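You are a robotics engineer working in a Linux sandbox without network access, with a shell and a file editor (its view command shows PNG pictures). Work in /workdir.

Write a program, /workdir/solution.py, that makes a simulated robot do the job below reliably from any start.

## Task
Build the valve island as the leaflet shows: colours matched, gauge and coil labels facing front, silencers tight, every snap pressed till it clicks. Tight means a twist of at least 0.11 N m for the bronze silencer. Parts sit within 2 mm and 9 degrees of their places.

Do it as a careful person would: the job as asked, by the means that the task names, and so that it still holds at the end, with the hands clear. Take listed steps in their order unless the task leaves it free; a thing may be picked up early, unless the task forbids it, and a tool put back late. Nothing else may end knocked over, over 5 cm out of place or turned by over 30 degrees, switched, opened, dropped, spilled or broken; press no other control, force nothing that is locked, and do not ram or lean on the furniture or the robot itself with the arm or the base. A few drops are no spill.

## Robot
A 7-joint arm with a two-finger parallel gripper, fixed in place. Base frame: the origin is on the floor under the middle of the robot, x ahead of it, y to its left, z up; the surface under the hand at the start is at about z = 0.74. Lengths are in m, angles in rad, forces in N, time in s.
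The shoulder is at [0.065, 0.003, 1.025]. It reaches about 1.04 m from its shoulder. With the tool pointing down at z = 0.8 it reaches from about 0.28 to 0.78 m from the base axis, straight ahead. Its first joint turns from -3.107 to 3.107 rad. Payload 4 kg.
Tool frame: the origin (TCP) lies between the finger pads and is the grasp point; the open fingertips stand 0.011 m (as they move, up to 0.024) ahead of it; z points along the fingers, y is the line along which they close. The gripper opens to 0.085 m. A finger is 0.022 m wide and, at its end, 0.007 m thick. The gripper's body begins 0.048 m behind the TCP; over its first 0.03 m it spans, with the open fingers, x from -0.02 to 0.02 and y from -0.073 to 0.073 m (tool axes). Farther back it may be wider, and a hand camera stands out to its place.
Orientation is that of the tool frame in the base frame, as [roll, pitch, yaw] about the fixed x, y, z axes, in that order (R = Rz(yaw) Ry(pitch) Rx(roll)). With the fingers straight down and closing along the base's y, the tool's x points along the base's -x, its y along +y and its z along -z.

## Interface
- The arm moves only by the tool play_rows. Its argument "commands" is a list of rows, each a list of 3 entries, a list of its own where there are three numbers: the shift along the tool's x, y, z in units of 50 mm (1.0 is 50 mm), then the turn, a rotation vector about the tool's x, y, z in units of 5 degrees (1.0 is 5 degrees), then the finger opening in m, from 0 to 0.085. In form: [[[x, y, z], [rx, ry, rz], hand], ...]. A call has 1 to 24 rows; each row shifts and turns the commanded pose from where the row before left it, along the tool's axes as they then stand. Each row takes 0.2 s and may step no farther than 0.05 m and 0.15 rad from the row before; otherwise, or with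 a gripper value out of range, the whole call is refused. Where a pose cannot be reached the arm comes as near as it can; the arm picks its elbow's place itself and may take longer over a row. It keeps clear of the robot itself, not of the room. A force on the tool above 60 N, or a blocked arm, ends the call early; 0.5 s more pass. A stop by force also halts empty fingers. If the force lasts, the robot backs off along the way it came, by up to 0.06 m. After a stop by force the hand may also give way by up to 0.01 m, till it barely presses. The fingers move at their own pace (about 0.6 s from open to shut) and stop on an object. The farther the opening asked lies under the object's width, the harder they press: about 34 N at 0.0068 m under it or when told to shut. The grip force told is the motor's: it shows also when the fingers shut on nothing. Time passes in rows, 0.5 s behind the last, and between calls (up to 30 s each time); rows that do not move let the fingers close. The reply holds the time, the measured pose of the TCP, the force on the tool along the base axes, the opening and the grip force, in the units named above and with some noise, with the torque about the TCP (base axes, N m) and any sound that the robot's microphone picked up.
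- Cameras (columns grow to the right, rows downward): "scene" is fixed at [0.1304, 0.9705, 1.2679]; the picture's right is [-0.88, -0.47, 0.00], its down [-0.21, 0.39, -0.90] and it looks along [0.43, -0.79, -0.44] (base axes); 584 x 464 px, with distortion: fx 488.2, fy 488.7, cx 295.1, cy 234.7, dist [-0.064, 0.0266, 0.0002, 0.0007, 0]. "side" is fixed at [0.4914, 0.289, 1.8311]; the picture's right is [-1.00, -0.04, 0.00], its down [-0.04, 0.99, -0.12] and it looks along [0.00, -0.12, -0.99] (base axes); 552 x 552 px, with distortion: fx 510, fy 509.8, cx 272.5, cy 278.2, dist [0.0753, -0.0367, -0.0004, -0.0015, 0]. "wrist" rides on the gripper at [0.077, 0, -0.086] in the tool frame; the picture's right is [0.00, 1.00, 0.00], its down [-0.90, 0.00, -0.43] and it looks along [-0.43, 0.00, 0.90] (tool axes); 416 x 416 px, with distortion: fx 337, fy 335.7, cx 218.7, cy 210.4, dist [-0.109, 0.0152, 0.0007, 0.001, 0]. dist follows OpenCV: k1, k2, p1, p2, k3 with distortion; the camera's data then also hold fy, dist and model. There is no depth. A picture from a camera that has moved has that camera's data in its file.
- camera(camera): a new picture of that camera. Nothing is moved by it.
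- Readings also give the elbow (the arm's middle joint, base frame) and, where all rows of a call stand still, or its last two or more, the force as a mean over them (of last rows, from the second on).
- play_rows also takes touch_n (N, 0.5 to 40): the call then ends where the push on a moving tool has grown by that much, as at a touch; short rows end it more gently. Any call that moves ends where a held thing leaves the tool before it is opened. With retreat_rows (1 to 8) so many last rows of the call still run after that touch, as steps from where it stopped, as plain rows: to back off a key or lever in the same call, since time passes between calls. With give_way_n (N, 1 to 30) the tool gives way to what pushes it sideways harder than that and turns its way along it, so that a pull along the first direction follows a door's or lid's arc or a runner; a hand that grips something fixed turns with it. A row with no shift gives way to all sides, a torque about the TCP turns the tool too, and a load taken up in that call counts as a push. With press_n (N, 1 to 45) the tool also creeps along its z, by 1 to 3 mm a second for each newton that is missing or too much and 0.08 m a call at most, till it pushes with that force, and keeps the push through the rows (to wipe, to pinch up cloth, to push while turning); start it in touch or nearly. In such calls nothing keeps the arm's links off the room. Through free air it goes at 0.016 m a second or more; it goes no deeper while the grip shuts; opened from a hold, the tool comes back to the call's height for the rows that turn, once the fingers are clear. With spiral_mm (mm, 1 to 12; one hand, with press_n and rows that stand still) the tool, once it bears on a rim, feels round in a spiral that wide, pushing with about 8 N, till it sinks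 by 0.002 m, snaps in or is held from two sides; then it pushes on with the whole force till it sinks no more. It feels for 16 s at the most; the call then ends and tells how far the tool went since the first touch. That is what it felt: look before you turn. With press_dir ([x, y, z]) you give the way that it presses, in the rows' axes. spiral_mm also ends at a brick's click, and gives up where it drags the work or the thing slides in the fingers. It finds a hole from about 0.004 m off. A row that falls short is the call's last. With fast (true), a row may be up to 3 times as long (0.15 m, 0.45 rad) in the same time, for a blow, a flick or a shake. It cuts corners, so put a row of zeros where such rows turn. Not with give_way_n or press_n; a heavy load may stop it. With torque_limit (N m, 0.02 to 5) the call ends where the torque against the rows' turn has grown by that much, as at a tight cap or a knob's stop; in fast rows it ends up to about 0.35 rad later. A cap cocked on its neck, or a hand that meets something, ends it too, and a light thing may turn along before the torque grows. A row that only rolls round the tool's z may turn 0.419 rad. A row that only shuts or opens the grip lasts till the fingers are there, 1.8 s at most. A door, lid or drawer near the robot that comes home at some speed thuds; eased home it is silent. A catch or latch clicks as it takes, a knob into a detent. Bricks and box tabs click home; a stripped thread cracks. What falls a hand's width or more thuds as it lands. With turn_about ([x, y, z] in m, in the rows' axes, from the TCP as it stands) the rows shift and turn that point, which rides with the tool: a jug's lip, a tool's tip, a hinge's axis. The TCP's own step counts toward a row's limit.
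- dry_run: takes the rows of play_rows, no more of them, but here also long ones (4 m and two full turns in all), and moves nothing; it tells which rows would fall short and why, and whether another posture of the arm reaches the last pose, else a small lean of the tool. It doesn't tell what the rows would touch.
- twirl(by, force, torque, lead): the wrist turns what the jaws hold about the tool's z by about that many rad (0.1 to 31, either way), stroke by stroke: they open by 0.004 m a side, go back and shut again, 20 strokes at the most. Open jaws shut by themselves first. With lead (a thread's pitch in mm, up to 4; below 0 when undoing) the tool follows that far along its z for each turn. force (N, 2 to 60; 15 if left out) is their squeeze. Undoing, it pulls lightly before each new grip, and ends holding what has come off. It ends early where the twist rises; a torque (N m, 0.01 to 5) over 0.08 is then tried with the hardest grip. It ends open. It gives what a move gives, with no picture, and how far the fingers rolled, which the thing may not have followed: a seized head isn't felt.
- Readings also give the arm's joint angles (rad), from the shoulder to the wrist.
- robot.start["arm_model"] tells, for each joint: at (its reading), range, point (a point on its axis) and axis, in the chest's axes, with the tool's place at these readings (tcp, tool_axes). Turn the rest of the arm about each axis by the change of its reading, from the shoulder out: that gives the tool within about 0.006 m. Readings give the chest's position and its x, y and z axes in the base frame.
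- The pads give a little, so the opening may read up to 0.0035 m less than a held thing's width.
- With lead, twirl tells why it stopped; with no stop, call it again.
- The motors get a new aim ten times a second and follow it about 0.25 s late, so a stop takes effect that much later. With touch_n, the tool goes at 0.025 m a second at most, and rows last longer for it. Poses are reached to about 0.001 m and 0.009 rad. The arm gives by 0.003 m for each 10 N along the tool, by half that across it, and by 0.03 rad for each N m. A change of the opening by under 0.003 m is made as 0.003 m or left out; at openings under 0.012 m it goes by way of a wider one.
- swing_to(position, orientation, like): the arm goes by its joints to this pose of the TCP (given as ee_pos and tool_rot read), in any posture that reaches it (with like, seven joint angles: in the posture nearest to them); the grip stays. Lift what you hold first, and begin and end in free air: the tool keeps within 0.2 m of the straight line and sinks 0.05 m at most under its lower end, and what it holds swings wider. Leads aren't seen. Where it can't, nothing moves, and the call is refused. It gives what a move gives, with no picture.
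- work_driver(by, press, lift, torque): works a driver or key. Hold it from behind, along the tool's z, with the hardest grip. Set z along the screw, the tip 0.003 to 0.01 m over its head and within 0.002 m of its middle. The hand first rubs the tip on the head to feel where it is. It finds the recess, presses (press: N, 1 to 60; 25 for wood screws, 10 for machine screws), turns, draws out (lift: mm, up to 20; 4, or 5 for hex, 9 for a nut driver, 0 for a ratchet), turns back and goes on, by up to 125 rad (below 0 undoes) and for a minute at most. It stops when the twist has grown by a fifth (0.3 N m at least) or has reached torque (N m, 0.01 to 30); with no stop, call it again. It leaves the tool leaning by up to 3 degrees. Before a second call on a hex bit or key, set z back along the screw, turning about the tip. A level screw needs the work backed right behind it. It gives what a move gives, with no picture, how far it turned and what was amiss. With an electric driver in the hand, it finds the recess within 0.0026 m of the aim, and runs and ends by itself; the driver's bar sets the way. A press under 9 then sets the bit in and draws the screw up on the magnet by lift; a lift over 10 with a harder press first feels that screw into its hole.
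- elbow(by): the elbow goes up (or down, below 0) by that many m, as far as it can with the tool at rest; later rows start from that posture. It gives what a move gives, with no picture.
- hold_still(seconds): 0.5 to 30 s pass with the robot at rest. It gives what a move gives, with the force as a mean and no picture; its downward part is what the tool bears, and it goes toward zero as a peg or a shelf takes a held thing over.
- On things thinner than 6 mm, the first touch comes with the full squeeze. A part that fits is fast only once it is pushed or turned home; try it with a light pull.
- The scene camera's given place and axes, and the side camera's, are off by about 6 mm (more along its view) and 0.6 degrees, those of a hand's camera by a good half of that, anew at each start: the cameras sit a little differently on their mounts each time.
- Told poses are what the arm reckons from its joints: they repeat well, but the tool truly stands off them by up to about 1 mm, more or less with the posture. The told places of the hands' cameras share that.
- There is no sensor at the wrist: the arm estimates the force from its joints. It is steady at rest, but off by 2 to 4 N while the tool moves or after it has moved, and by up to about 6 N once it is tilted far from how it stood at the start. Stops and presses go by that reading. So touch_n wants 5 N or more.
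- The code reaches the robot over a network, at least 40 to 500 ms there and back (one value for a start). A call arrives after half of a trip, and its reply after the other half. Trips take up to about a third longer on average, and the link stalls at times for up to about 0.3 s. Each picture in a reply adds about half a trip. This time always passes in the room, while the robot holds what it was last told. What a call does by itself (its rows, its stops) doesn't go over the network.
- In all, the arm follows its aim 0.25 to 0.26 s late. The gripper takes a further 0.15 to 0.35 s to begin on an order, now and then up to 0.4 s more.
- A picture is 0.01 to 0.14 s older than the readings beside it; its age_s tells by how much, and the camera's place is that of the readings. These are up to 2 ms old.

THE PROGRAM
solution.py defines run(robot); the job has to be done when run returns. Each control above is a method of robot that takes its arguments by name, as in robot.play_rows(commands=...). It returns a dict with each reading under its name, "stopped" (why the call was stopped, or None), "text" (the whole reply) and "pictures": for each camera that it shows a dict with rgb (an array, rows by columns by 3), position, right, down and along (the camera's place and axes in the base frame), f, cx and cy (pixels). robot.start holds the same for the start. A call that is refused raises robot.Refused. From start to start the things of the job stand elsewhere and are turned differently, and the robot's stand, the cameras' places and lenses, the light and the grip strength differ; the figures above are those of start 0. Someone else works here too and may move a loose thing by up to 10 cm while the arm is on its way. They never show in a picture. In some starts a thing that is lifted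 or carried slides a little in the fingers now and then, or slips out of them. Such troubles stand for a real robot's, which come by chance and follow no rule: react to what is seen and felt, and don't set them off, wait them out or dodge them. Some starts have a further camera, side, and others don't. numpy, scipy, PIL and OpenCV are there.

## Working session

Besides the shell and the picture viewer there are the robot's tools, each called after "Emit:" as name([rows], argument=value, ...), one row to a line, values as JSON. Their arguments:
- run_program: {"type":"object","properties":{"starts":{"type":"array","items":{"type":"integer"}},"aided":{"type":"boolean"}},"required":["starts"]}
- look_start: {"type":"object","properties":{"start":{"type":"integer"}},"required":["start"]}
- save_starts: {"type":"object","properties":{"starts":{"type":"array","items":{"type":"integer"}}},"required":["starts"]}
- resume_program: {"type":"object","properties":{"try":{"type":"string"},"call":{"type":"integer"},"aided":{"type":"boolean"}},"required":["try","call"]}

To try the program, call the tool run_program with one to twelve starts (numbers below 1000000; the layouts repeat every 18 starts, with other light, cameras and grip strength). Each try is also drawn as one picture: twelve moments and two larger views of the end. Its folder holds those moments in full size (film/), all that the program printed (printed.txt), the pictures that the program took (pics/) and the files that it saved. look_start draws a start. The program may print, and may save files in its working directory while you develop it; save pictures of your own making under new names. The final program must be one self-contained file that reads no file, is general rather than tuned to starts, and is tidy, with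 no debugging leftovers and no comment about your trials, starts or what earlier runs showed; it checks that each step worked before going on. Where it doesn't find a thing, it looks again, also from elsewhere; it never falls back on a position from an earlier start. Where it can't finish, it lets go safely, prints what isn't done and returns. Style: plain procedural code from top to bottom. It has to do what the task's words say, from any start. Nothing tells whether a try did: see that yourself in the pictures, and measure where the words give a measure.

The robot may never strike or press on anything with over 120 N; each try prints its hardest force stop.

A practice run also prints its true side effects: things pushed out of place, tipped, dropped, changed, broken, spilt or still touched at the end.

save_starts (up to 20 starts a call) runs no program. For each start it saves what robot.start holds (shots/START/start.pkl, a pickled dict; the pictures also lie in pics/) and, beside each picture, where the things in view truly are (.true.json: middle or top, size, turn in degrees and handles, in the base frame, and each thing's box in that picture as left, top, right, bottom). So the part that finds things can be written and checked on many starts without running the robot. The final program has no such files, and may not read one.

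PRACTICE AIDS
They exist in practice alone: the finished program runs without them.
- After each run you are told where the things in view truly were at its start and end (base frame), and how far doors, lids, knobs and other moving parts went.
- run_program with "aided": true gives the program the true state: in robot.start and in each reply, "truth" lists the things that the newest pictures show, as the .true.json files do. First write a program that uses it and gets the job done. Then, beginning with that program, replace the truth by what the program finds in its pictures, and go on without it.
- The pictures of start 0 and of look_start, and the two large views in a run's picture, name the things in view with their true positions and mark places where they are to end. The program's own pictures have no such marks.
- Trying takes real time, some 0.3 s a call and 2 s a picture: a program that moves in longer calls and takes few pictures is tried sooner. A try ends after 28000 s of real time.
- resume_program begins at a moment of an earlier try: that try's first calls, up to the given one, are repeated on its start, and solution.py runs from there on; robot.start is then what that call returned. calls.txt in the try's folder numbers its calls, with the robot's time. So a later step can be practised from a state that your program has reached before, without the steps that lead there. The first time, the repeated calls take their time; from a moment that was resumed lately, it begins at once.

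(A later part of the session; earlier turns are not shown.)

```bash
cd /workdir && cat src/h_job.py
```

```text
# ---------------------------------------------------------------- looking

def look_at(target, turn=0.0, distance=0.28):
    """A picture of a place, with the hand turned aside by an angle if the arm allows it."""
    tools = [tool_for_view(target, bearing_of(target) + t, lean * DEG, distance) for t in (turn, turn / 2, 0) for lean in (10, 25, 40)]
    travel(next((t for t in tools if in_reach(t)), tools[-1]))
    return take_view()


def survey_poses(shift=0.0):
    """Poses from which the camera sees the whole bench, beginning on the hand's side."""
    lanes = [0.41, 0.07, -0.27] if STATE["tool"][1, 3] > 0.07 else [-0.27, 0.07, 0.41]
    near = [tool_for_view(np.array([0.38, y + shift, STATE["bench"]]), 0, 0, 0.44) for y in lanes]
    far = [tool_for_view(np.array([0.68, y + shift, STATE["bench"]]), 0, 33 * DEG, 0.38) for y in lanes[::-1]]
    return [tool for tool in near + far if in_reach(tool)]


def look_over_rail(distance):
    """Close pictures of the rail from different sides."""
    front, views = turn_of(on_rail(0, 0, 0))[2] + 90 * DEG, []
    for x, heading, lean in [(-100, 70, 0), (-100, -10, 25), (0, 0, 0), (100, 10, 25), (100, -70, 0)]:
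        tools = [tool_for_view(on_rail(k * x, 0, RAIL_TOP)[:3, 3], front + heading * DEG, lean * DEG, distance)
                 for k in (1, 0.5, 0, -0.5)]
        travel(next((t for t in tools if in_reach(t)), tools[-1]))
        views.append(take_view())
    return views


def survey():
    """Finds the rail, measures the camera's place by it, and finds everything else."""
    rail, views, close = STATE["things"]["rail"], [], []
    swing_to(survey_poses()[0])
    for shift, distance in [(0, 0.2), (0.12, 0.24), (-0.12, 0.22)]:
        for tool in survey_poses(shift):
            travel(tool)
            views.append(take_view())
        if find_rail(views):
            find_leaflet(views)
            close += look_over_rail(distance)
            if calibrate(close):
                break
    else:
        raise Trouble("the rail was not found")
    for view in views + close:
        view["pose"] = view["tool"] @ STATE["camera"]
        weigh_colours(view)
    refine(STATE["things"]["leaflet"], views, [rail], FLAT)
    update_world(views + close)


def search_for(thing):
    """Looks for a part: first round the place where it was last, then over the whole bench."""
    if thing["last"] is not None:
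        place, views = np.array([*thing["last"][:2], STATE["bench"]]), []
        for turn, distance in [(0, 0.28), (70 * DEG, 0.3), (-70 * DEG, 0.3)]:
            views.append(look_at(place, turn, distance))
            update_world(list(views))
            if thing["sure"]:
                return
        find_fallen(thing, views)
    for shift in (0, 0.15):
        views = []
        for tool in survey_poses(shift):
            if thing["sure"]:
                return
            travel(tool)
            views.append(take_view())
            update_world(views[-1:])
        if not thing["sure"]:
            find_fallen(thing, views)
    if not thing["sure"]:
        raise Trouble("it was not found")


def look_at_label(thing):
    """A picture of a part's label, as square on as the arm can take it; None if the label faces the bench."""
    label = thing["pose"] @ LABELS[thing["kind"]][0]
    tools = [tool_for_view(label[:3, 3], heading * DEG, lean * DEG, 0.2) for heading in range(-180, 180, 20) for lean in (-20, 0, 25, 55)]
    tools = [tool for tool in tools if in_reach(tool) and (tool @ STATE["camera"])[:3, 2] @ label[:3, 2] < -0.35]
    if not tools:
        return None
    travel(min(tools, key=lambda tool: (tool @ STATE["camera"])[:3, 2] @ label[:3, 2] + 0.05 * abs(heading_of(tool))))
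    return take_view()


def look_in_seat(thing, at, height):
    """Draws the hand back and looks how a part stands in its seat; returns whether it is at most some mm over its place."""
    kind = KINDS[thing["kind"]]
    travel(STATE["tool"])
    views = [take_view()]
    for turn in (50 * DEG, -50 * DEG, None):
        trials = [assess(thing, raised(at, h * MM), views, SEATED) for h in np.arange(0, kind["entry"] + 1, 4)]
        best = max(trials, key=lambda t: t["merit"])
        for trial in [t for t in trials if is_convincing(t) and t["merit"] > best["merit"] - 0.2]:
            off = inverse(at) @ trial["pose"]
            angle = np.arccos(min(1, off[2, 2])) if kind["round"] else np.linalg.norm(turn_of(off))
            if np.linalg.norm(off[:2, 3]) < 2 * MM and off[2, 3] < (height + 2) * MM and angle < 7 * DEG:
                dev_check(dict(thing, pose=at), trial)  #DEV
                thing["pose"] = raised(at, np.clip(off[2, 3], 0, height * MM))
                return True
        log("  not seated:")  #DEV
        dev_check(dict(thing, pose=at), best)  #DEV
        if turn:
            views = views[-1:] + [look_at(middle_of(best), turn, 0.18)]
    if not is_convincing(best):
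        lose(thing, fallen=True)
        raise Trouble("it is not in its seat")
    thing["pose"] = best["pose"]
    return False


# ---------------------------------------------------------------- handling

SIDEWAYS_PUSH, TIGHT, THREAD_PITCH = 14, 0.17, 1.3


def make_room(thing):
    """Moves the loose part that lies nearest to a part out of the way."""
    loose = [t for t in neighbours(thing, 0.06) if not t["fixed"] and t["kind"] in ("valve", "plate", "coil", "cap", "fitting")]
    if not loose:
        raise Trouble("the fingers have no room to take it")
    other = min(loose, key=lambda t: np.linalg.norm(middle_of(t) - middle_of(thing)) - t["shape"]["radius"] + 0.02 * len(t["misses"]))
    plan = approach(other, None)
    take_hold(other, plan)
    set_down(plan["to"], plan["release"])


def approach(thing, seat):
    """Brings the hand over a part and looks once more; returns a plan that fits the newest picture."""
    plan = None
    for _ in range(6):
        if thing["pose"] is None:
            search_for(thing)
        plan = plan or plan_move(thing, seat)
        if plan:
            dev_plan(thing, plan)  #DEV
            travel(plan["from"] @ plan["grasp"])
        views = [take_view() if plan else look_at(middle_of(thing))]
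        update_world(views)
        if thing["seen_at"] != STATE["pictures"]:
            thing["misses"].append(STATE["tool"])
            if thing["pose"] is not None:
                lose(thing)
            plan = None
            continue
        tell_from_twins(thing, views)
        if thing["unread"] and not read_label(thing, views[0]):
            view = look_at_label(thing)
            thing["unread"] = view is None or not read_label(thing, view)
        else:
            thing["unread"] = False
        plan = plan_move(thing, seat)
        if plan is None and seat is None:
            break
        if plan is None:
            make_room(thing)
            continue
        tool = plan["from"] @ plan["grasp"]
        if np.linalg.norm((tool - STATE["tool"])[:2, 3]) < 0.015 and np.linalg.norm(turn_of(inverse(tool) @ STATE["tool"])) < 0.2:
            dev_plan(thing, plan)  #DEV
            return plan
    thing["misses"].append(STATE["tool"])
    raise Trouble("no way to take it was found")


def line_up(tool):
    """Moves the tool, at its present height, to straight above a pose."""
    move(raised(tool, STATE["tool"][2, 3] - tool[2, 3]), step=0.01)


def take_hold(thing, plan):
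    tool = plan["from"] @ plan["grasp"]
    STATE["opening"] = min(plan["opening"], FULL_OPENING)
    line_up(tool)
    if lower_to(tool) > 3 * MM:
        thing["misses"].append(tool)
        raise Trouble("the fingers met something on the way down")
    tell("down", tool)  #DEV
    set_fingers(plan["width"] - 10 * MM)
    tell("shut", tool)  #DEV
    if not plan["width"] - 5 * MM < STATE["width"] < plan["widest"]:
        thing["misses"].append(tool)
        set_fingers(plan["opening"])
        raise Trouble("the fingers did not shut on it")
    left_over = (inverse(STATE["tool"]) @ tool)[:3, 3] * [1, 0, 1]
    thing.update(in_hand=pose(left_over) @ inverse(plan["grasp"]), width=plan["width"], pose=None, sure=False,
                 taken=(plan["from"], plan["opening"]))
    STATE["held"] = thing


def resists_pull():
    """Whether the held part stays where it is under a light pull."""
    before = STATE["tool"]
    move(raised(before, 10 * MM), step=2 * MM, touch_n=8)
    tell("pull", before)  #DEV
    return (STATE["tool"] - before)[2, 3] < 3 * MM


def let_go(at, opening):
    """Takes the push off the held part, which is now at a pose, and opens the fingers."""
    press_down(2, 3)
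    tell("eased")  #DEV
    STATE["held"].update(pose=at, sure=True)
    STATE["held"] = None
    set_fingers(opening)


def check_grip(view):
    """Measures in a picture how the held part sits in the fingers; the stranger a slide, the better it has to fit."""
    thing, tool, trials = STATE["held"], view["tool"], []
    still = [0.2 * MM] * 3 + [0.005] * 3
    sunk = [0.2 * MM, 0.2 * MM, 3 * MM] + [0.005] * 3
    slid = [2 * MM, 0.3 * MM, 3 * MM, 0.005, 0.02, 0.005]
    turned = [2 * MM, 0.3 * MM, 3 * MM, 0.005, 0.1, 0.005]
    for drop, turn, spread, doubt in [(0, 0, still, 0), (2, 0, sunk, 0.08), (7, 0, sunk, 0.1), (14, 0, sunk, 0.15), (22, 0, sunk, 0.2),
                                      (0, 0, slid, 0.22), (8, 0, slid, 0.25), (3, 15, turned, 0.35), (3, -15, turned, 0.35)]:
        trial = dict(thing, pose=raised(tool @ pose(turn=[0, turn * DEG, 0]) @ thing["in_hand"], -drop * MM), shadowed=True)
        edges = refine(trial, [view], known(), spread, None if spread is sunk else tool, (2.5, 1.5) if spread is still else (10, 6, 4, 2.5, 1.5))
        trials.append((edges + 0.6 * colour_match(trial, [view], known())[0] - doubt, trial))
    merit, trial = max(trials, key=lambda t: t[0])
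    dev_grip(thing, trial, view, merit, [t[0] for t in trials])  #DEV
    if merit > 0.6:
        thing["in_hand"] = inverse(tool) @ trial["pose"]


def set_down(at, opening):
    """Sets the held part down at a pose on the bench or in a holder."""
    thing = STATE["held"]
    travel(at @ inverse(thing["in_hand"]))
    view = take_view()
    check_grip(view)
    tool = at @ inverse(thing["in_hand"])
    line_up(tool)
    lower_to(raised(tool, 8 * MM))
    lower_to(raised(tool, -3 * MM), 6, 2 * MM)
    sink(5)
    tell("set down", tool)  #DEV
    let_go(at, opening)


def aim_at(seat, at, view):
    """The seat's pose as the camera sees it from here, which takes out the small errors of the arm."""
    support = dict(seat["on"])
    held = dict(STATE["held"], pose=view["tool"] @ STATE["held"]["in_hand"])
    edges = refine(support, [view], known(support) + [held], [1 * MM] * 2 + [1e-5] * 4, reaches=(4, 2.5, 1.5))
    shift = (support["pose"] - seat["on"]["pose"])[:3, 3]
    log("  aim", round(edges, 2), shift / MM)  #DEV
    return pose(shift) @ at if edges > 0.5 else at


def feed_in(kind, tool):
    """Lowers the held part into its seat, feeling round for it where it meets a rim; returns whether it has entered."""
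    before = raised(tool, (kind["entry"] + 4) * MM)
    if lower_to(before) < 2 * MM:
        move_exactly(before)
        tell("before", tool)  #DEV
        lower_to(raised(tool, -3 * MM), 6, 3 * MM)
    tell("touch", tool)  #DEV
    sink(7)
    tell("bears", tool)  #DEV
    limit = max((kind["entry"] + kind["sits"]) / 2, kind["entry"] - 4) * MM
    if (STATE["tool"] - tool)[2, 3] > limit:
        if "sank" in str(press_down(10, slant=0, spiral_mm=5)["stopped"]):
            limit = kind["entry"] * MM
        tell("spiral", tool)  #DEV
    return -4 * MM < (STATE["tool"] - tool)[2, 3] < limit


def push_home(forces):
    """Pushes harder and harder until it clicks."""
    clicks = STATE["clicks"]
    for force in forces:
        if STATE["clicks"] == clicks:
            press_down(force)
            tell(f"press {force}")  #DEV


def put_in(seat, plan):
    """Feeds the held part into its seat and pushes it; returns whether it clicked."""
    thing, clicks = STATE["held"], STATE["clicks"]
    kind = KINDS[thing["kind"]]
    for _ in range(3):
        travel(plan["to"] @ inverse(thing["in_hand"]))
        view = take_view()
        check_grip(view)
        tool = aim_at(seat, plan["to"], view) @ inverse(thing["in_hand"])
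        line_up(tool)
        if feed_in(kind, tool) or STATE["clicks"] > clicks:
            if STATE["clicks"] == clicks and plan["home"]:
                push_home(kind["push"] if tool[2, 2] < -np.cos(33 * DEG) else np.minimum(kind["push"][:1], SIDEWAYS_PUSH))
            let_go(plan["to"], plan["release"])
            return STATE["clicks"] > clicks
        press_down(2, 3)
        if resists_pull():
            let_go(plan["to"], plan["release"])
            return False
    raise Trouble("it did not go into its seat")


def best_from_above(thing, point, width, leans=(0, 15)):
    """The least awkward pose of the hand with its fingertips at a point."""
    maps = [height_map(margin, thing) for _, margin, _ in FITS]
    tools = [tool_pose(point, heading * DEG, lean * DEG) @ pose([0, 0, -tip_reach(width)])
             for heading in range(-135, 136, 15) for lean in leans]
    return min(tools, key=lambda tool: tool_cost(tool, width, maps)[0] + (not in_reach(tool)))


def press_from_above(thing):
    """Presses on a part with shut fingertips; returns whether it clicked."""
    kind, clicks = KINDS[thing["kind"]], STATE["clicks"]
    tool = best_from_above(thing, carry_points(thing["pose"], np.array(kind["crown"]) * MM), 0)
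    travel(tool)
    set_fingers(0)
    line_up(tool)
    if lower_to(raised(tool, -2 * MM), 6, 3 * MM) < 9 * MM:
        sink(7)
        tell("fingertips", tool)  #DEV
        push_home((20, 32, 44))
        press_down(2, 3)
    return STATE["clicks"] > clicks


def screw_tight(thing):
    """Screws a silencer that stands on its thread down until the twist has risen; returns whether it has."""
    tool = best_from_above(thing, carry_points(thing["pose"], [0, 0, 24 * MM]), 0.02, [0])
    travel(tool)
    STATE["opening"] = 0.03
    line_up(tool)
    if lower_to(tool) > 3 * MM:
        return False
    move_exactly(tool)
    for _ in range(3):
        reply = take_reading(STATE["robot"].twirl(by=20, torque=TIGHT, lead=THREAD_PITCH))
        tell("twirl", tool)  #DEV
        if "torque asked" in str(reply["stopped"]):
            return True
    return False


# ---------------------------------------------------------------- the job

NOMINAL_BENCH, TRIES = 0.74, 6


def leaflet_steps():
    """The seats of all parts, step by step."""
    things = STATE["things"]

    def seat(name, kind, paint, x, y, z, on="rail"):
        return {"name": name, "kind": kind, "paint": paint, "place": (x, y, z), "on": things[on], "part": None, "tries": 0}

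    deck = RAIL_TOP + DECK
    return [[seat("blanking plate", "plate", "black", STATIONS["black"], 0, RAIL_TOP)]
            + [seat(f"{c} valve", "valve", c, STATIONS[c], 0, RAIL_TOP) for c in COLOURS],
            [seat(f"coil on the {c} valve", "coil", "black", STATIONS[c], POST_Y, deck, f"{c} valve") for c in COLOURS],
            [seat(f"{c} cap", "cap", c, STATIONS[c], POST_Y, deck + COIL_HEIGHT, f"{c} valve") for c in COLOURS],
            [seat(f"{side} silencer", "silencer", "bronze", *port, RAIL_TOP) for side, port in zip(("back", "front"), EXHAUST_PORTS)],
            [seat("push-in fitting", "fitting", "white", *FITTING_PORT, RAIL_TOP),
             seat("gauge", "gauge", "black", *GAUGE_PORT, RAIL_TOP)]]


def choose_part(seat):
    """The loose part for a seat: one that is at the seat already or lost, else the nearest that has made least trouble."""
    def rating(thing):
        if thing["pose"] is None:
            return len(thing["misses"]) - 0.5
        away = np.linalg.norm((thing["pose"] - on_rail(*seat["place"]))[:3, 3])
        return -1 if away < 0.04 else away + len(thing["misses"])

    return min((t for t in STATE["things"].values()
                if (t["kind"], t["paint"]) == (seat["kind"], seat["paint"]) and not t["fixed"]), key=rating)


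def bring_to_seat(thing, seat):
    """Takes a part to its seat, by way of stops on the bench where it has to be turned over; returns whether it is fast."""
    at = on_rail(*seat["place"])
    for _ in range(6):
        plan = approach(thing, at)
        take_hold(thing, plan)
        if np.linalg.norm((plan["from"] - at)[:3, 3]) < 8 * MM and resists_pull():
            let_go(plan["to"] if plan["home"] else at, plan["opening"])
            return True
        if plan["home"]:
            return put_in(seat, plan)
        if np.allclose(plan["to"][:3, 3], at[:3, 3]):
            put_in(seat, plan)
        else:
            set_down(plan["to"], plan["release"])
        if not plan["steady"]:
            lose(thing, fallen=True)
    raise Trouble("it could not be turned upright")


def fill_seat(seat):
    thing = choose_part(seat)
    kind = KINDS[thing["kind"]]
    fast = bring_to_seat(thing, seat)
    at = thing["pose"]
    if thing["kind"] == "silencer":
        if not (look_in_seat(thing, at, kind["sits"]) and screw_tight(thing)):
            raise Trouble("it did not screw tight")
    elif kind["push"] and not fast:
        look_in_seat(thing, at, kind["sits"])
        if np.linalg.norm((thing["pose"] - at)[:2, 3]) > 3.5 * MM or not press_from_above(thing):
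            raise Trouble("it did not click")
    if not look_in_seat(thing, at, 0):
        raise Trouble("it does not sit right down")
    thing["fixed"], seat["part"] = True, thing


def make_safe():
    """Puts a held part back where it was taken, and lifts the hand clear."""
    for _ in range(3):
        try:
            if STATE["held"]:
                set_down(*STATE["held"]["taken"])
            travel(STATE["tool"])
            return
        except (Trouble, STATE["robot"].Refused) as trouble:
            print(f"While getting clear: {trouble}.")
            log("make_safe", trouble)  #DEV


def build_island(steps):
    """Fills the seats step by step; a step that cannot be finished ends the work."""
    seats = sum(steps, [])
    while True:
        step = next((step for step in steps if not all(s["part"] for s in step)), [])
        seat = min((s for s in step if not s["part"]), key=lambda s: s["tries"] // 2, default=None)
        if seat is None or seat["tries"] == TRIES:
            return
        seat["tries"], pops = seat["tries"] + 1, STATE["pops"]
        try:
            log("==", seat["name"])  #DEV
            fill_seat(seat)
        except (Trouble, STATE["robot"].Refused) as trouble:
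            log("TROUBLE", seat["name"], trouble)  #DEV
            print(f"{seat['name'].capitalize()}: {trouble}.")
            make_safe()
        for below in [s for s in seats if s["part"] is seat["on"] and STATE["pops"] > pops]:
            print(f"{below['name'].capitalize()}: it came loose.")
            below["part"]["fixed"], below["part"] = False, None


def run(robot):
    STATE.update(robot=robot, opening=FULL_OPENING, camera=CAMERA_ON_TOOL, bench=NOMINAL_BENCH, things=list_things(),
                 held=None, clicks=0, pops=0, pictures=0)
    take_reading(robot.start)
    measure_arm(robot.start)
    steps = leaflet_steps()
    try:
        survey()
        build_island(steps)
        travel(raised(STATE["tool"], 0.08))
    except (Trouble, robot.Refused) as trouble:
        print(f"Stopped: {trouble}.")
        make_safe()
    undone = [seat["name"] for seat in sum(steps, []) if not seat["part"]]
    print(f"Not done: {', '.join(undone)}." if undone else "The valve island is built.")
    log("END", undone)  #DEV
```

```bash
cd /workdir && cat src/a_head.py src/a2_paint.py src/b_solid.py src/c_kit.py
```

```text
"""Builds the valve island of the leaflet, guided by the hand camera and by touch.

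Poses are 4 x 4 matrices in the base frame. Shapes are written in mm, all else is in m.
A part's own frame has x to the right, y to the back and z up, as the part sits on the rail.
"""
from itertools import product

import cv2
import numpy as np
from scipy.spatial.transform import Rotation

MM = 0.001
DEG = np.pi / 180
UP = np.array([0.0, 0.0, 1.0])


# ---------------------------------------------------------------- poses

def pose(shift=(0, 0, 0), turn=(0, 0, 0)):
    """A pose from a shift and a rotation vector."""
    result = np.eye(4)
    result[:3, :3] = cv2.Rodrigues(np.array(turn, float))[0]
    result[:3, 3] = shift
    return result


def inverse(a):
    result = np.eye(4)
    result[:3, :3] = a[:3, :3].T
    result[:3, 3] = -a[:3, :3].T @ a[:3, 3]
    return result


def carry_points(a, points):
    return np.asarray(points, float) @ a[:3, :3].T + a[:3, 3]


def turn_of(a):
    return Rotation.from_matrix(a[:3, :3]).as_rotvec()


def placed(a, position):
    """The pose with its turn kept, at another position."""
    result = a.copy()
    result[:3, 3] = position
    return result


def raised(a, height):
    return placed(a, a[:3, 3] + height * UP)


def wrapped(angle):
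    return (angle + np.pi) % (2 * np.pi) - np.pi


def unit(v):
    return v / np.maximum(np.linalg.norm(v, axis=-1, keepdims=True), 1e-12)


# ---------------------------------------------------------------- paints

# Red, green and blue relative to the bench top, of a face that looks up and of one that looks sideways.
PAINTS = {
    "bench": ((1.0, 1.0, 1.0), (1.0, 1.0, 1.0)),
    "black": ((0.58, 0.56, 0.55), (0.23, 0.22, 0.22)),
    "hole": ((0.12, 0.12, 0.12), (0.1, 0.1, 0.1)),
    "gasket": ((0.64, 0.62, 0.62), (0.4, 0.4, 0.4)),
    "red": ((1.65, 0.55, 0.5), (0.77, 0.24, 0.22)),
    "yellow": ((1.94, 1.56, 0.51), (0.83, 0.64, 0.17)),
    "green": ((0.56, 1.2, 0.72), (0.22, 0.52, 0.31)),
    "blue": ((0.57, 0.92, 1.5), (0.22, 0.41, 0.72)),
    "navy": ((0.42, 0.6, 0.95), (0.12, 0.22, 0.38)),
    "white": ((1.8, 1.73, 1.65), (0.95, 0.92, 0.88)),
    "dial": ((1.8, 1.73, 1.65), (1.29, 1.25, 1.19)),
    "alloy": ((1.79, 1.75, 1.74), (0.66, 0.65, 0.64)),
    "grey": ((1.3, 1.28, 1.27), (0.56, 0.55, 0.55)),
    "steel": ((1.35, 1.33, 1.3), (0.8, 0.8, 0.78)),
    "bronze": ((1.28, 0.94, 0.55), (0.89, 0.65, 0.37)),
    "brass": ((1.7, 1.3, 0.55), (1.2, 0.92, 0.4)),
}
PAINT_INDEX = {name: i for i, name in enumerate(PAINTS)}
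PAINT_TOP, PAINT_SIDE = np.array(list(PAINTS.values())).transpose(1, 0, 2)


# ---------------------------------------------------------------- solids

def prism(outline, low, high, paint, axis=2, smooth=False, taper=1.0):
    """A convex outline drawn out along z (axis 2), y (axis 1) or x (axis 0)."""
    outline = np.array(outline, float)
    n = len(outline)
    top = outline.mean(0) + taper * (outline - outline.mean(0))
    corners = np.vstack([np.insert(outline, axis, low, axis=1), np.insert(top, axis, high, axis=1)]) * MM
    faces = [[i, (i + 1) % n, n + (i + 1) % n, n + i] for i in range(n)]
    faces += [list(range(n)), list(range(n, 2 * n))]
    first, second, third = (corners[[face[k] for face in faces]] for k in range(3))
    normals = unit(np.cross(second - first, third - first))
    normals *= np.sign(np.sum(normals * (first - corners.mean(0)), 1))[:, None]
    edges = [(n + i, n + (i + 1) % n, i, n + 1, False) for i in range(n)]
    if abs(high - low) > 0.3:
        edges += [(i, (i + 1) % n, i, n, False) for i in range(n)]
        edges += [(i, n + i, (i - 1) % n, i, smooth) for i in range(n)]
    return {"corners": corners, "faces": faces, "normals": normals, "offsets": np.sum(normals * first, 1),
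            "edges": edges, "paint": paint, "flat": abs(high - low) <= 0.3}


def box(x0, x1, y0, y1, z0, z1, paint):
    return prism([(x0, y0), (x1, y0), (x1, y1), (x0, y1)], z0, z1, paint)


def cylinder(a, b, radius, low, high, paint, axis=2, sides=20, taper=1.0):
    angles = np.arange(sides) * 2 * np.pi / sides
    radius = radius * (1 + 3.3 / sides ** 2)
    outline = np.c_[a + radius * np.cos(angles), b + radius * np.sin(angles)]
    return prism(outline, low, high, paint, axis, True, taper)


def face_samples(corners, spacing):
    """Points spread over a convex face, and the area that each stands for."""
    area = np.linalg.norm(np.cross(corners, np.roll(corners, -1, 0)).sum(0)) / 2
    if len(corners) == 4:
        a, b = (max(1, round(np.linalg.norm(corners[k] - corners[0]) / spacing)) for k in (1, 3))
        u, v = (g.reshape(-1, 1) for g in np.meshgrid((np.arange(a) + 0.5) / a, (np.arange(b) + 0.5) / b))
        points = (1 - v) * ((1 - u) * corners[0] + u * corners[1]) + v * ((1 - u) * corners[3] + u * corners[2])
    else:
        k = np.arange(max(3, round(area / spacing ** 2)))
        around = k * 0.618034 % 1 * len(corners)
        i = around.astype(int)
        rim = corners[i] + (around - i)[:, None] * (corners[(i + 1) % len(corners)] - corners[i])
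        points = corners.mean(0) + np.sqrt((k + 0.5) / len(k))[:, None] * (rim - corners.mean(0))
    return points, area / len(points)


def shape(solids, spacing=2.5 * MM):
    """Joins solids into one shape, with points on its edges and on its skin."""
    s = {"solids": solids,
         "normals": np.vstack([q["normals"] for q in solids]),
         "offsets": np.concatenate([q["offsets"] for q in solids]),
         "first": np.cumsum([0] + [len(q["offsets"]) for q in solids[:-1]]),
         "paint": np.array([PAINT_INDEX[q["paint"]] for q in solids]),
         "corners": np.vstack([q["corners"] for q in solids])}
    s["low"], s["high"] = s["corners"].min(0), s["corners"].max(0)
    s["middle"] = (s["low"] + s["high"]) / 2
    s["radius"] = np.linalg.norm(s["corners"] - s["middle"], axis=1).max()
    edge, skin = [], []
    for q in solids:
        for i, j, a, b, smooth in q["edges"]:
            step = q["corners"][j] - q["corners"][i]
            length = np.linalg.norm(step)
            n = max(1, round(length / spacing))
            edge += [[*(q["corners"][i] + step * (k + 0.5) / n), *(step / length), *q["normals"][a],
                      *q["normals"][b], smooth, length / n] for k in range(n)]
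        for face, normal in zip(q["faces"], q["normals"]):
            points, area = face_samples(q["corners"][face], spacing)
            skin += [[*p, *normal, area, PAINT_INDEX[q["paint"]]] for p in points]
    edge, skin = np.array(edge), np.array(skin)
    skin = skin[(skin[:, 6] > 0.1 * MM ** 2) & (skin[:, 7] != PAINT_INDEX["hole"])]
    skin = skin[distance_to(s, skin[:, :3] + 0.03 * MM * skin[:, 3:6]) > 0]
    s.update(edge=edge[:, :3], edge_along=edge[:, 3:6], edge_left=edge[:, 6:9], edge_right=edge[:, 9:12],
             edge_smooth=edge[:, 12] > 0, edge_length=edge[:, 13],
             skin=skin[:, :3], skin_normal=skin[:, 3:6], skin_area=skin[:, 6], skin_paint=skin[:, 7].astype(int))
    return s


def distance_to(s, points):
    """A lower bound of the distance of points, in the shape's frame, from the shape; below 0 inside it."""
    return np.maximum.reduceat(points @ s["normals"].T - s["offsets"], s["first"], axis=1).min(1)


def cast(things, origin, rays):
    """Follows unit rays from a point: the distance, paint and normal of what each meets first."""
    depth = np.full(len(rays), np.inf)
    paint = np.zeros(len(rays), int)
    normal = np.tile(UP, (len(rays), 1))
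    for thing in things:
        s, turn = thing["shape"], thing["pose"][:3, :3]
        start, local = (origin - thing["pose"][:3, 3]) @ turn, rays @ turn
        towards = s["middle"] - start
        near = np.flatnonzero(towards @ towards - np.maximum(local @ towards, 0) ** 2 < s["radius"] ** 2)
        if len(near) == 0:
            continue
        slope = local[near] @ s["normals"].T
        slope[np.abs(slope) < 1e-9] = 1e-9
        cross = (s["offsets"] - s["normals"] @ start) / slope
        entries = np.where(slope < 0, cross, -np.inf)
        entry = np.maximum.reduceat(entries, s["first"], axis=1)
        leave = np.minimum.reduceat(np.where(slope > 0, cross, np.inf), s["first"], axis=1)
        entry[(entry > leave) | (entry < 0)] = np.inf
        solid, first_hit = entry.argmin(1), entry.min(1)
        nearer = first_hit < depth[near]
        face = (entries[nearer] == first_hit[nearer, None]).argmax(1)
        hit = near[nearer]
        depth[hit], paint[hit] = first_hit[nearer], s["paint"][solid[nearer]]
        normal[hit] = 0 if thing.get("shadowed") else s["normals"][face] @ turn.T
    return depth, paint, normal


# ---------------------------------------------------------------- the kit

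STATIONS = {"red": -92, "yellow": -46, "green": 0, "black": 46, "blue": 92}
COLOURS = ["red", "yellow", "green", "blue"]
RAIL_TOP = 30
EXHAUST_PORTS = [(-146, 24), (-146, -22)]
FITTING_PORT, GAUGE_PORT = (146, -24), (146, 22)
POST_Y, DECK, POST_TOP, COIL_HEIGHT = -14, 24, 59, 28
HOLDER_TOP, HOLDER_HOLES = 24, (-30, 30)
FILM = 0.05


def rail_shape():
    top = RAIL_TOP
    solids = [box(-124, 124, -46, 46, 0, top, "alloy")]
    for side in (-1, 1):
        solids += [box(124 * side, 168 * side, -46, 46, 0, top, "grey"),
                   box(168 * side, 188 * side, -46, 46, 0, 8, "grey")]
        solids += [cylinder(178 * side, y, 5.9, 8, 13, "black", sides=12) for y in (-32, 32)]
    solids += [cylinder(x, y, 6.6, top, top + FILM, "hole", sides=12) for x, y in EXHAUST_PORTS]
    solids += [cylinder(x, y, 4.3, top, top + FILM, "hole", sides=12) for x, y in (FITTING_PORT, GAUGE_PORT)]
    for colour, x in STATIONS.items():
        gasket = [(12.8, 12), (10, 14.8), (-10, 14.8), (-12.8, 12), (-12.8, -12), (-10, -14.8), (10, -14.8), (12.8, -12)]
        solids += [prism(np.add(gasket, (x, 0)), top, top + FILM, "gasket"),
                   box(x - 14.9, x + 14.9, -44.1, -34.7, top, top + FILM, colour),
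                   prism([(x - 16.8, 7.5), (x + 16.8, 7.5), (x + 16.8, 25), (x - 16.8, 25)], -46, -46 - FILM, colour, 1),
                   cylinder(x, -22, 3, top, top + 7, "steel", sides=8),
                   cylinder(x, 22, 4.1, top, top + 6, "steel", sides=8)]
    return shape(solids, 5 * MM)


def valve_shape(colour):
    return shape([box(-13.9, 13.9, -31.9, 31.9, 0, 8.5, "black"), box(-13.9, 13.9, -31.9, 31.9, 8.5, DECK, colour),
                  box(-13.9, 13.9, 0, 31.9, DECK, 35.5, colour),
                  cylinder(0, 8.5, 6, 35.5, 38, "white", sides=12), cylinder(0, 23.5, 6, 35.5, 38, "white", sides=12),
                  cylinder(0, POST_Y, 4, DECK, POST_TOP - 2, "steel", sides=12),
                  cylinder(0, POST_Y, 4, POST_TOP - 2, POST_TOP, "steel", sides=12, taper=0.7),
                  prism([(-11.5, 12), (11.5, 12), (11.5, 20), (-11.5, 20)], -31.9, -31.9 - FILM, "white", 1)], 3 * MM)


def plate_shape():
    return shape([box(-14, 14, -31.9, 31.9, 0, 17, "black"), box(-12.2, 12.2, -6.2, 6.2, 17, 17 + FILM, "white")], 3 * MM)


def coil_shape():
    return shape([box(-12, 12, -12.9, 12.9, 0, COIL_HEIGHT, "black"), box(-9, 9, -22.8, -12.9, 5, 23, "grey"),
                  cylinder(0, 0, 4.9, COIL_HEIGHT, COIL_HEIGHT + FILM, "hole", sides=12),
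                  cylinder(0, 0, 4.9, 0, -FILM, "hole", sides=12)])


def cap_shape(colour):
    return shape([cylinder(0, 0, 8.5, 0, 11.9, colour), cylinder(0, 0, 8.5, 11.9, 13.8, colour, taper=0.85),
                  cylinder(0, 0, 4.2, 0, -FILM, "hole", sides=12)], 2 * MM)


def silencer_shape():
    return shape([cylinder(0, 0, 6.3, -8, 0, "brass", sides=12), cylinder(0, 0, 10.1, 0, 10, "brass"),
                  cylinder(0, 0, 10, 10, 38.4, "bronze"), cylinder(0, 0, 10, 38.4, 41.7, "bronze", taper=0.85)])


def gauge_shape():
    return shape([cylinder(0, 0, 4, -17, 0, "brass", sides=12), box(-7, 7, -7, 7, 0, 12, "brass"),
                  cylinder(0, 30.9, 19.7, -12, 11.2, "black", axis=1, sides=28),
                  cylinder(0, 30.9, 19.7, 11.2, 11.8, "black", axis=1, sides=28, taper=0.97),
                  cylinder(0, 30.9, 18, -12, -12 - FILM, "dial", axis=1, sides=24)], 3 * MM)


def fitting_shape():
    return shape([cylinder(0, 0, 3.7, -16.8, 0, "white", sides=12), cylinder(0, 0, 9.25, 0, 24, "white"),
                  cylinder(0, 0, 8.9, 24, 28, "blue"), cylinder(0, 0, 4.9, 28, 28 + FILM, "navy", sides=12)])


def holder_shape():
    holes = [cylinder(x, 0, 4.6, HOLDER_TOP, HOLDER_TOP + FILM, "hole", sides=12) for x in HOLDER_HOLES]
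    return shape([box(-55, 55, -20, 20, 0, HOLDER_TOP, "white")] + holes, 5 * MM)


def leaflet_shape():
    strip = np.array([(0, 3), (14.85, 28.7), (18.35, 25.7), (3.5, 0)])
    return shape([prism(strip + (14.85 * k, 25.7 * k), -210, 210, "white", axis=0) for k in range(10)], 20 * MM)


# ---------------------------------------------------------------- the hand

FULL_OPENING = 0.085
HAND_SHAPES = {}


def tip_reach(opening):
    """How far the fingertips stand ahead of the TCP; they swing on links of 57.5 mm."""
    return np.sqrt(0.0575 ** 2 - (opening / 2 - 0.0055) ** 2) - 0.033


def hand_shape(opening):
    """Fingers, linkage, body and camera in the tool frame."""
    key = round(opening / MM * 2)
    if key not in HAND_SHAPES:
        gap, tip = key / 4, tip_reach(key / 2 * MM) / MM
        knee_y, knee_z = np.interp(gap, [0, 14, 42.5], [60, 66, 74]), np.interp(gap, [0, 14, 42.5], [-62, -70, -86])
        solids = [box(-20, 20, -25, 25, -100, -48, "black"), box(-20, 20, -42, 42, -100, -66, "black"),
                  box(-54, -30, -21, 21, -128, -82, "black"), cylinder(0, 0, 40, -150, -100, "black", sides=10),
                  cylinder(0, 0, 47, -290, -150, "black", sides=10), box(30, 80, -46, 46, -185, -150, "black"),
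                  prism([(63, -93), (87, -80), (100, -103), (76, -116)], -15, 15, "black", axis=1)]
        for side in (-1, 1):
            for half, outline in [(11, [(gap, tip), (gap + 7.3, tip), (gap + 7.3, tip - 38), (gap, tip - 38)]),
                                  (8, [(gap + 7.3, tip - 6), (gap + 13, tip - 7), (gap + 14.5, tip - 38), (gap + 7.3, tip - 38)]),
                                  (14, [(gap + 14, tip - 37), (gap + 28, tip - 44), (knee_y + 1, knee_z), (knee_y - 14, knee_z - 6)]),
                                  (18, [(gap + 2, tip - 42), (gap + 8, tip - 36), (gap + 16, tip - 42), (20, -78), (7, -72)])]:
                solids.append(prism(np.multiply(outline, (side, 1)), -half, half, "black", axis=0))
        s = shape(solids, 7 * MM)
        s["points"] = np.vstack([s["skin"], s["edge"], s["corners"]])
        s["points"] = s["points"][(s["points"][:, 2] > -0.13) | (np.arange(len(s["points"])) % 4 == 0)]
        HAND_SHAPES[key] = s
    return HAND_SHAPES[key]
```

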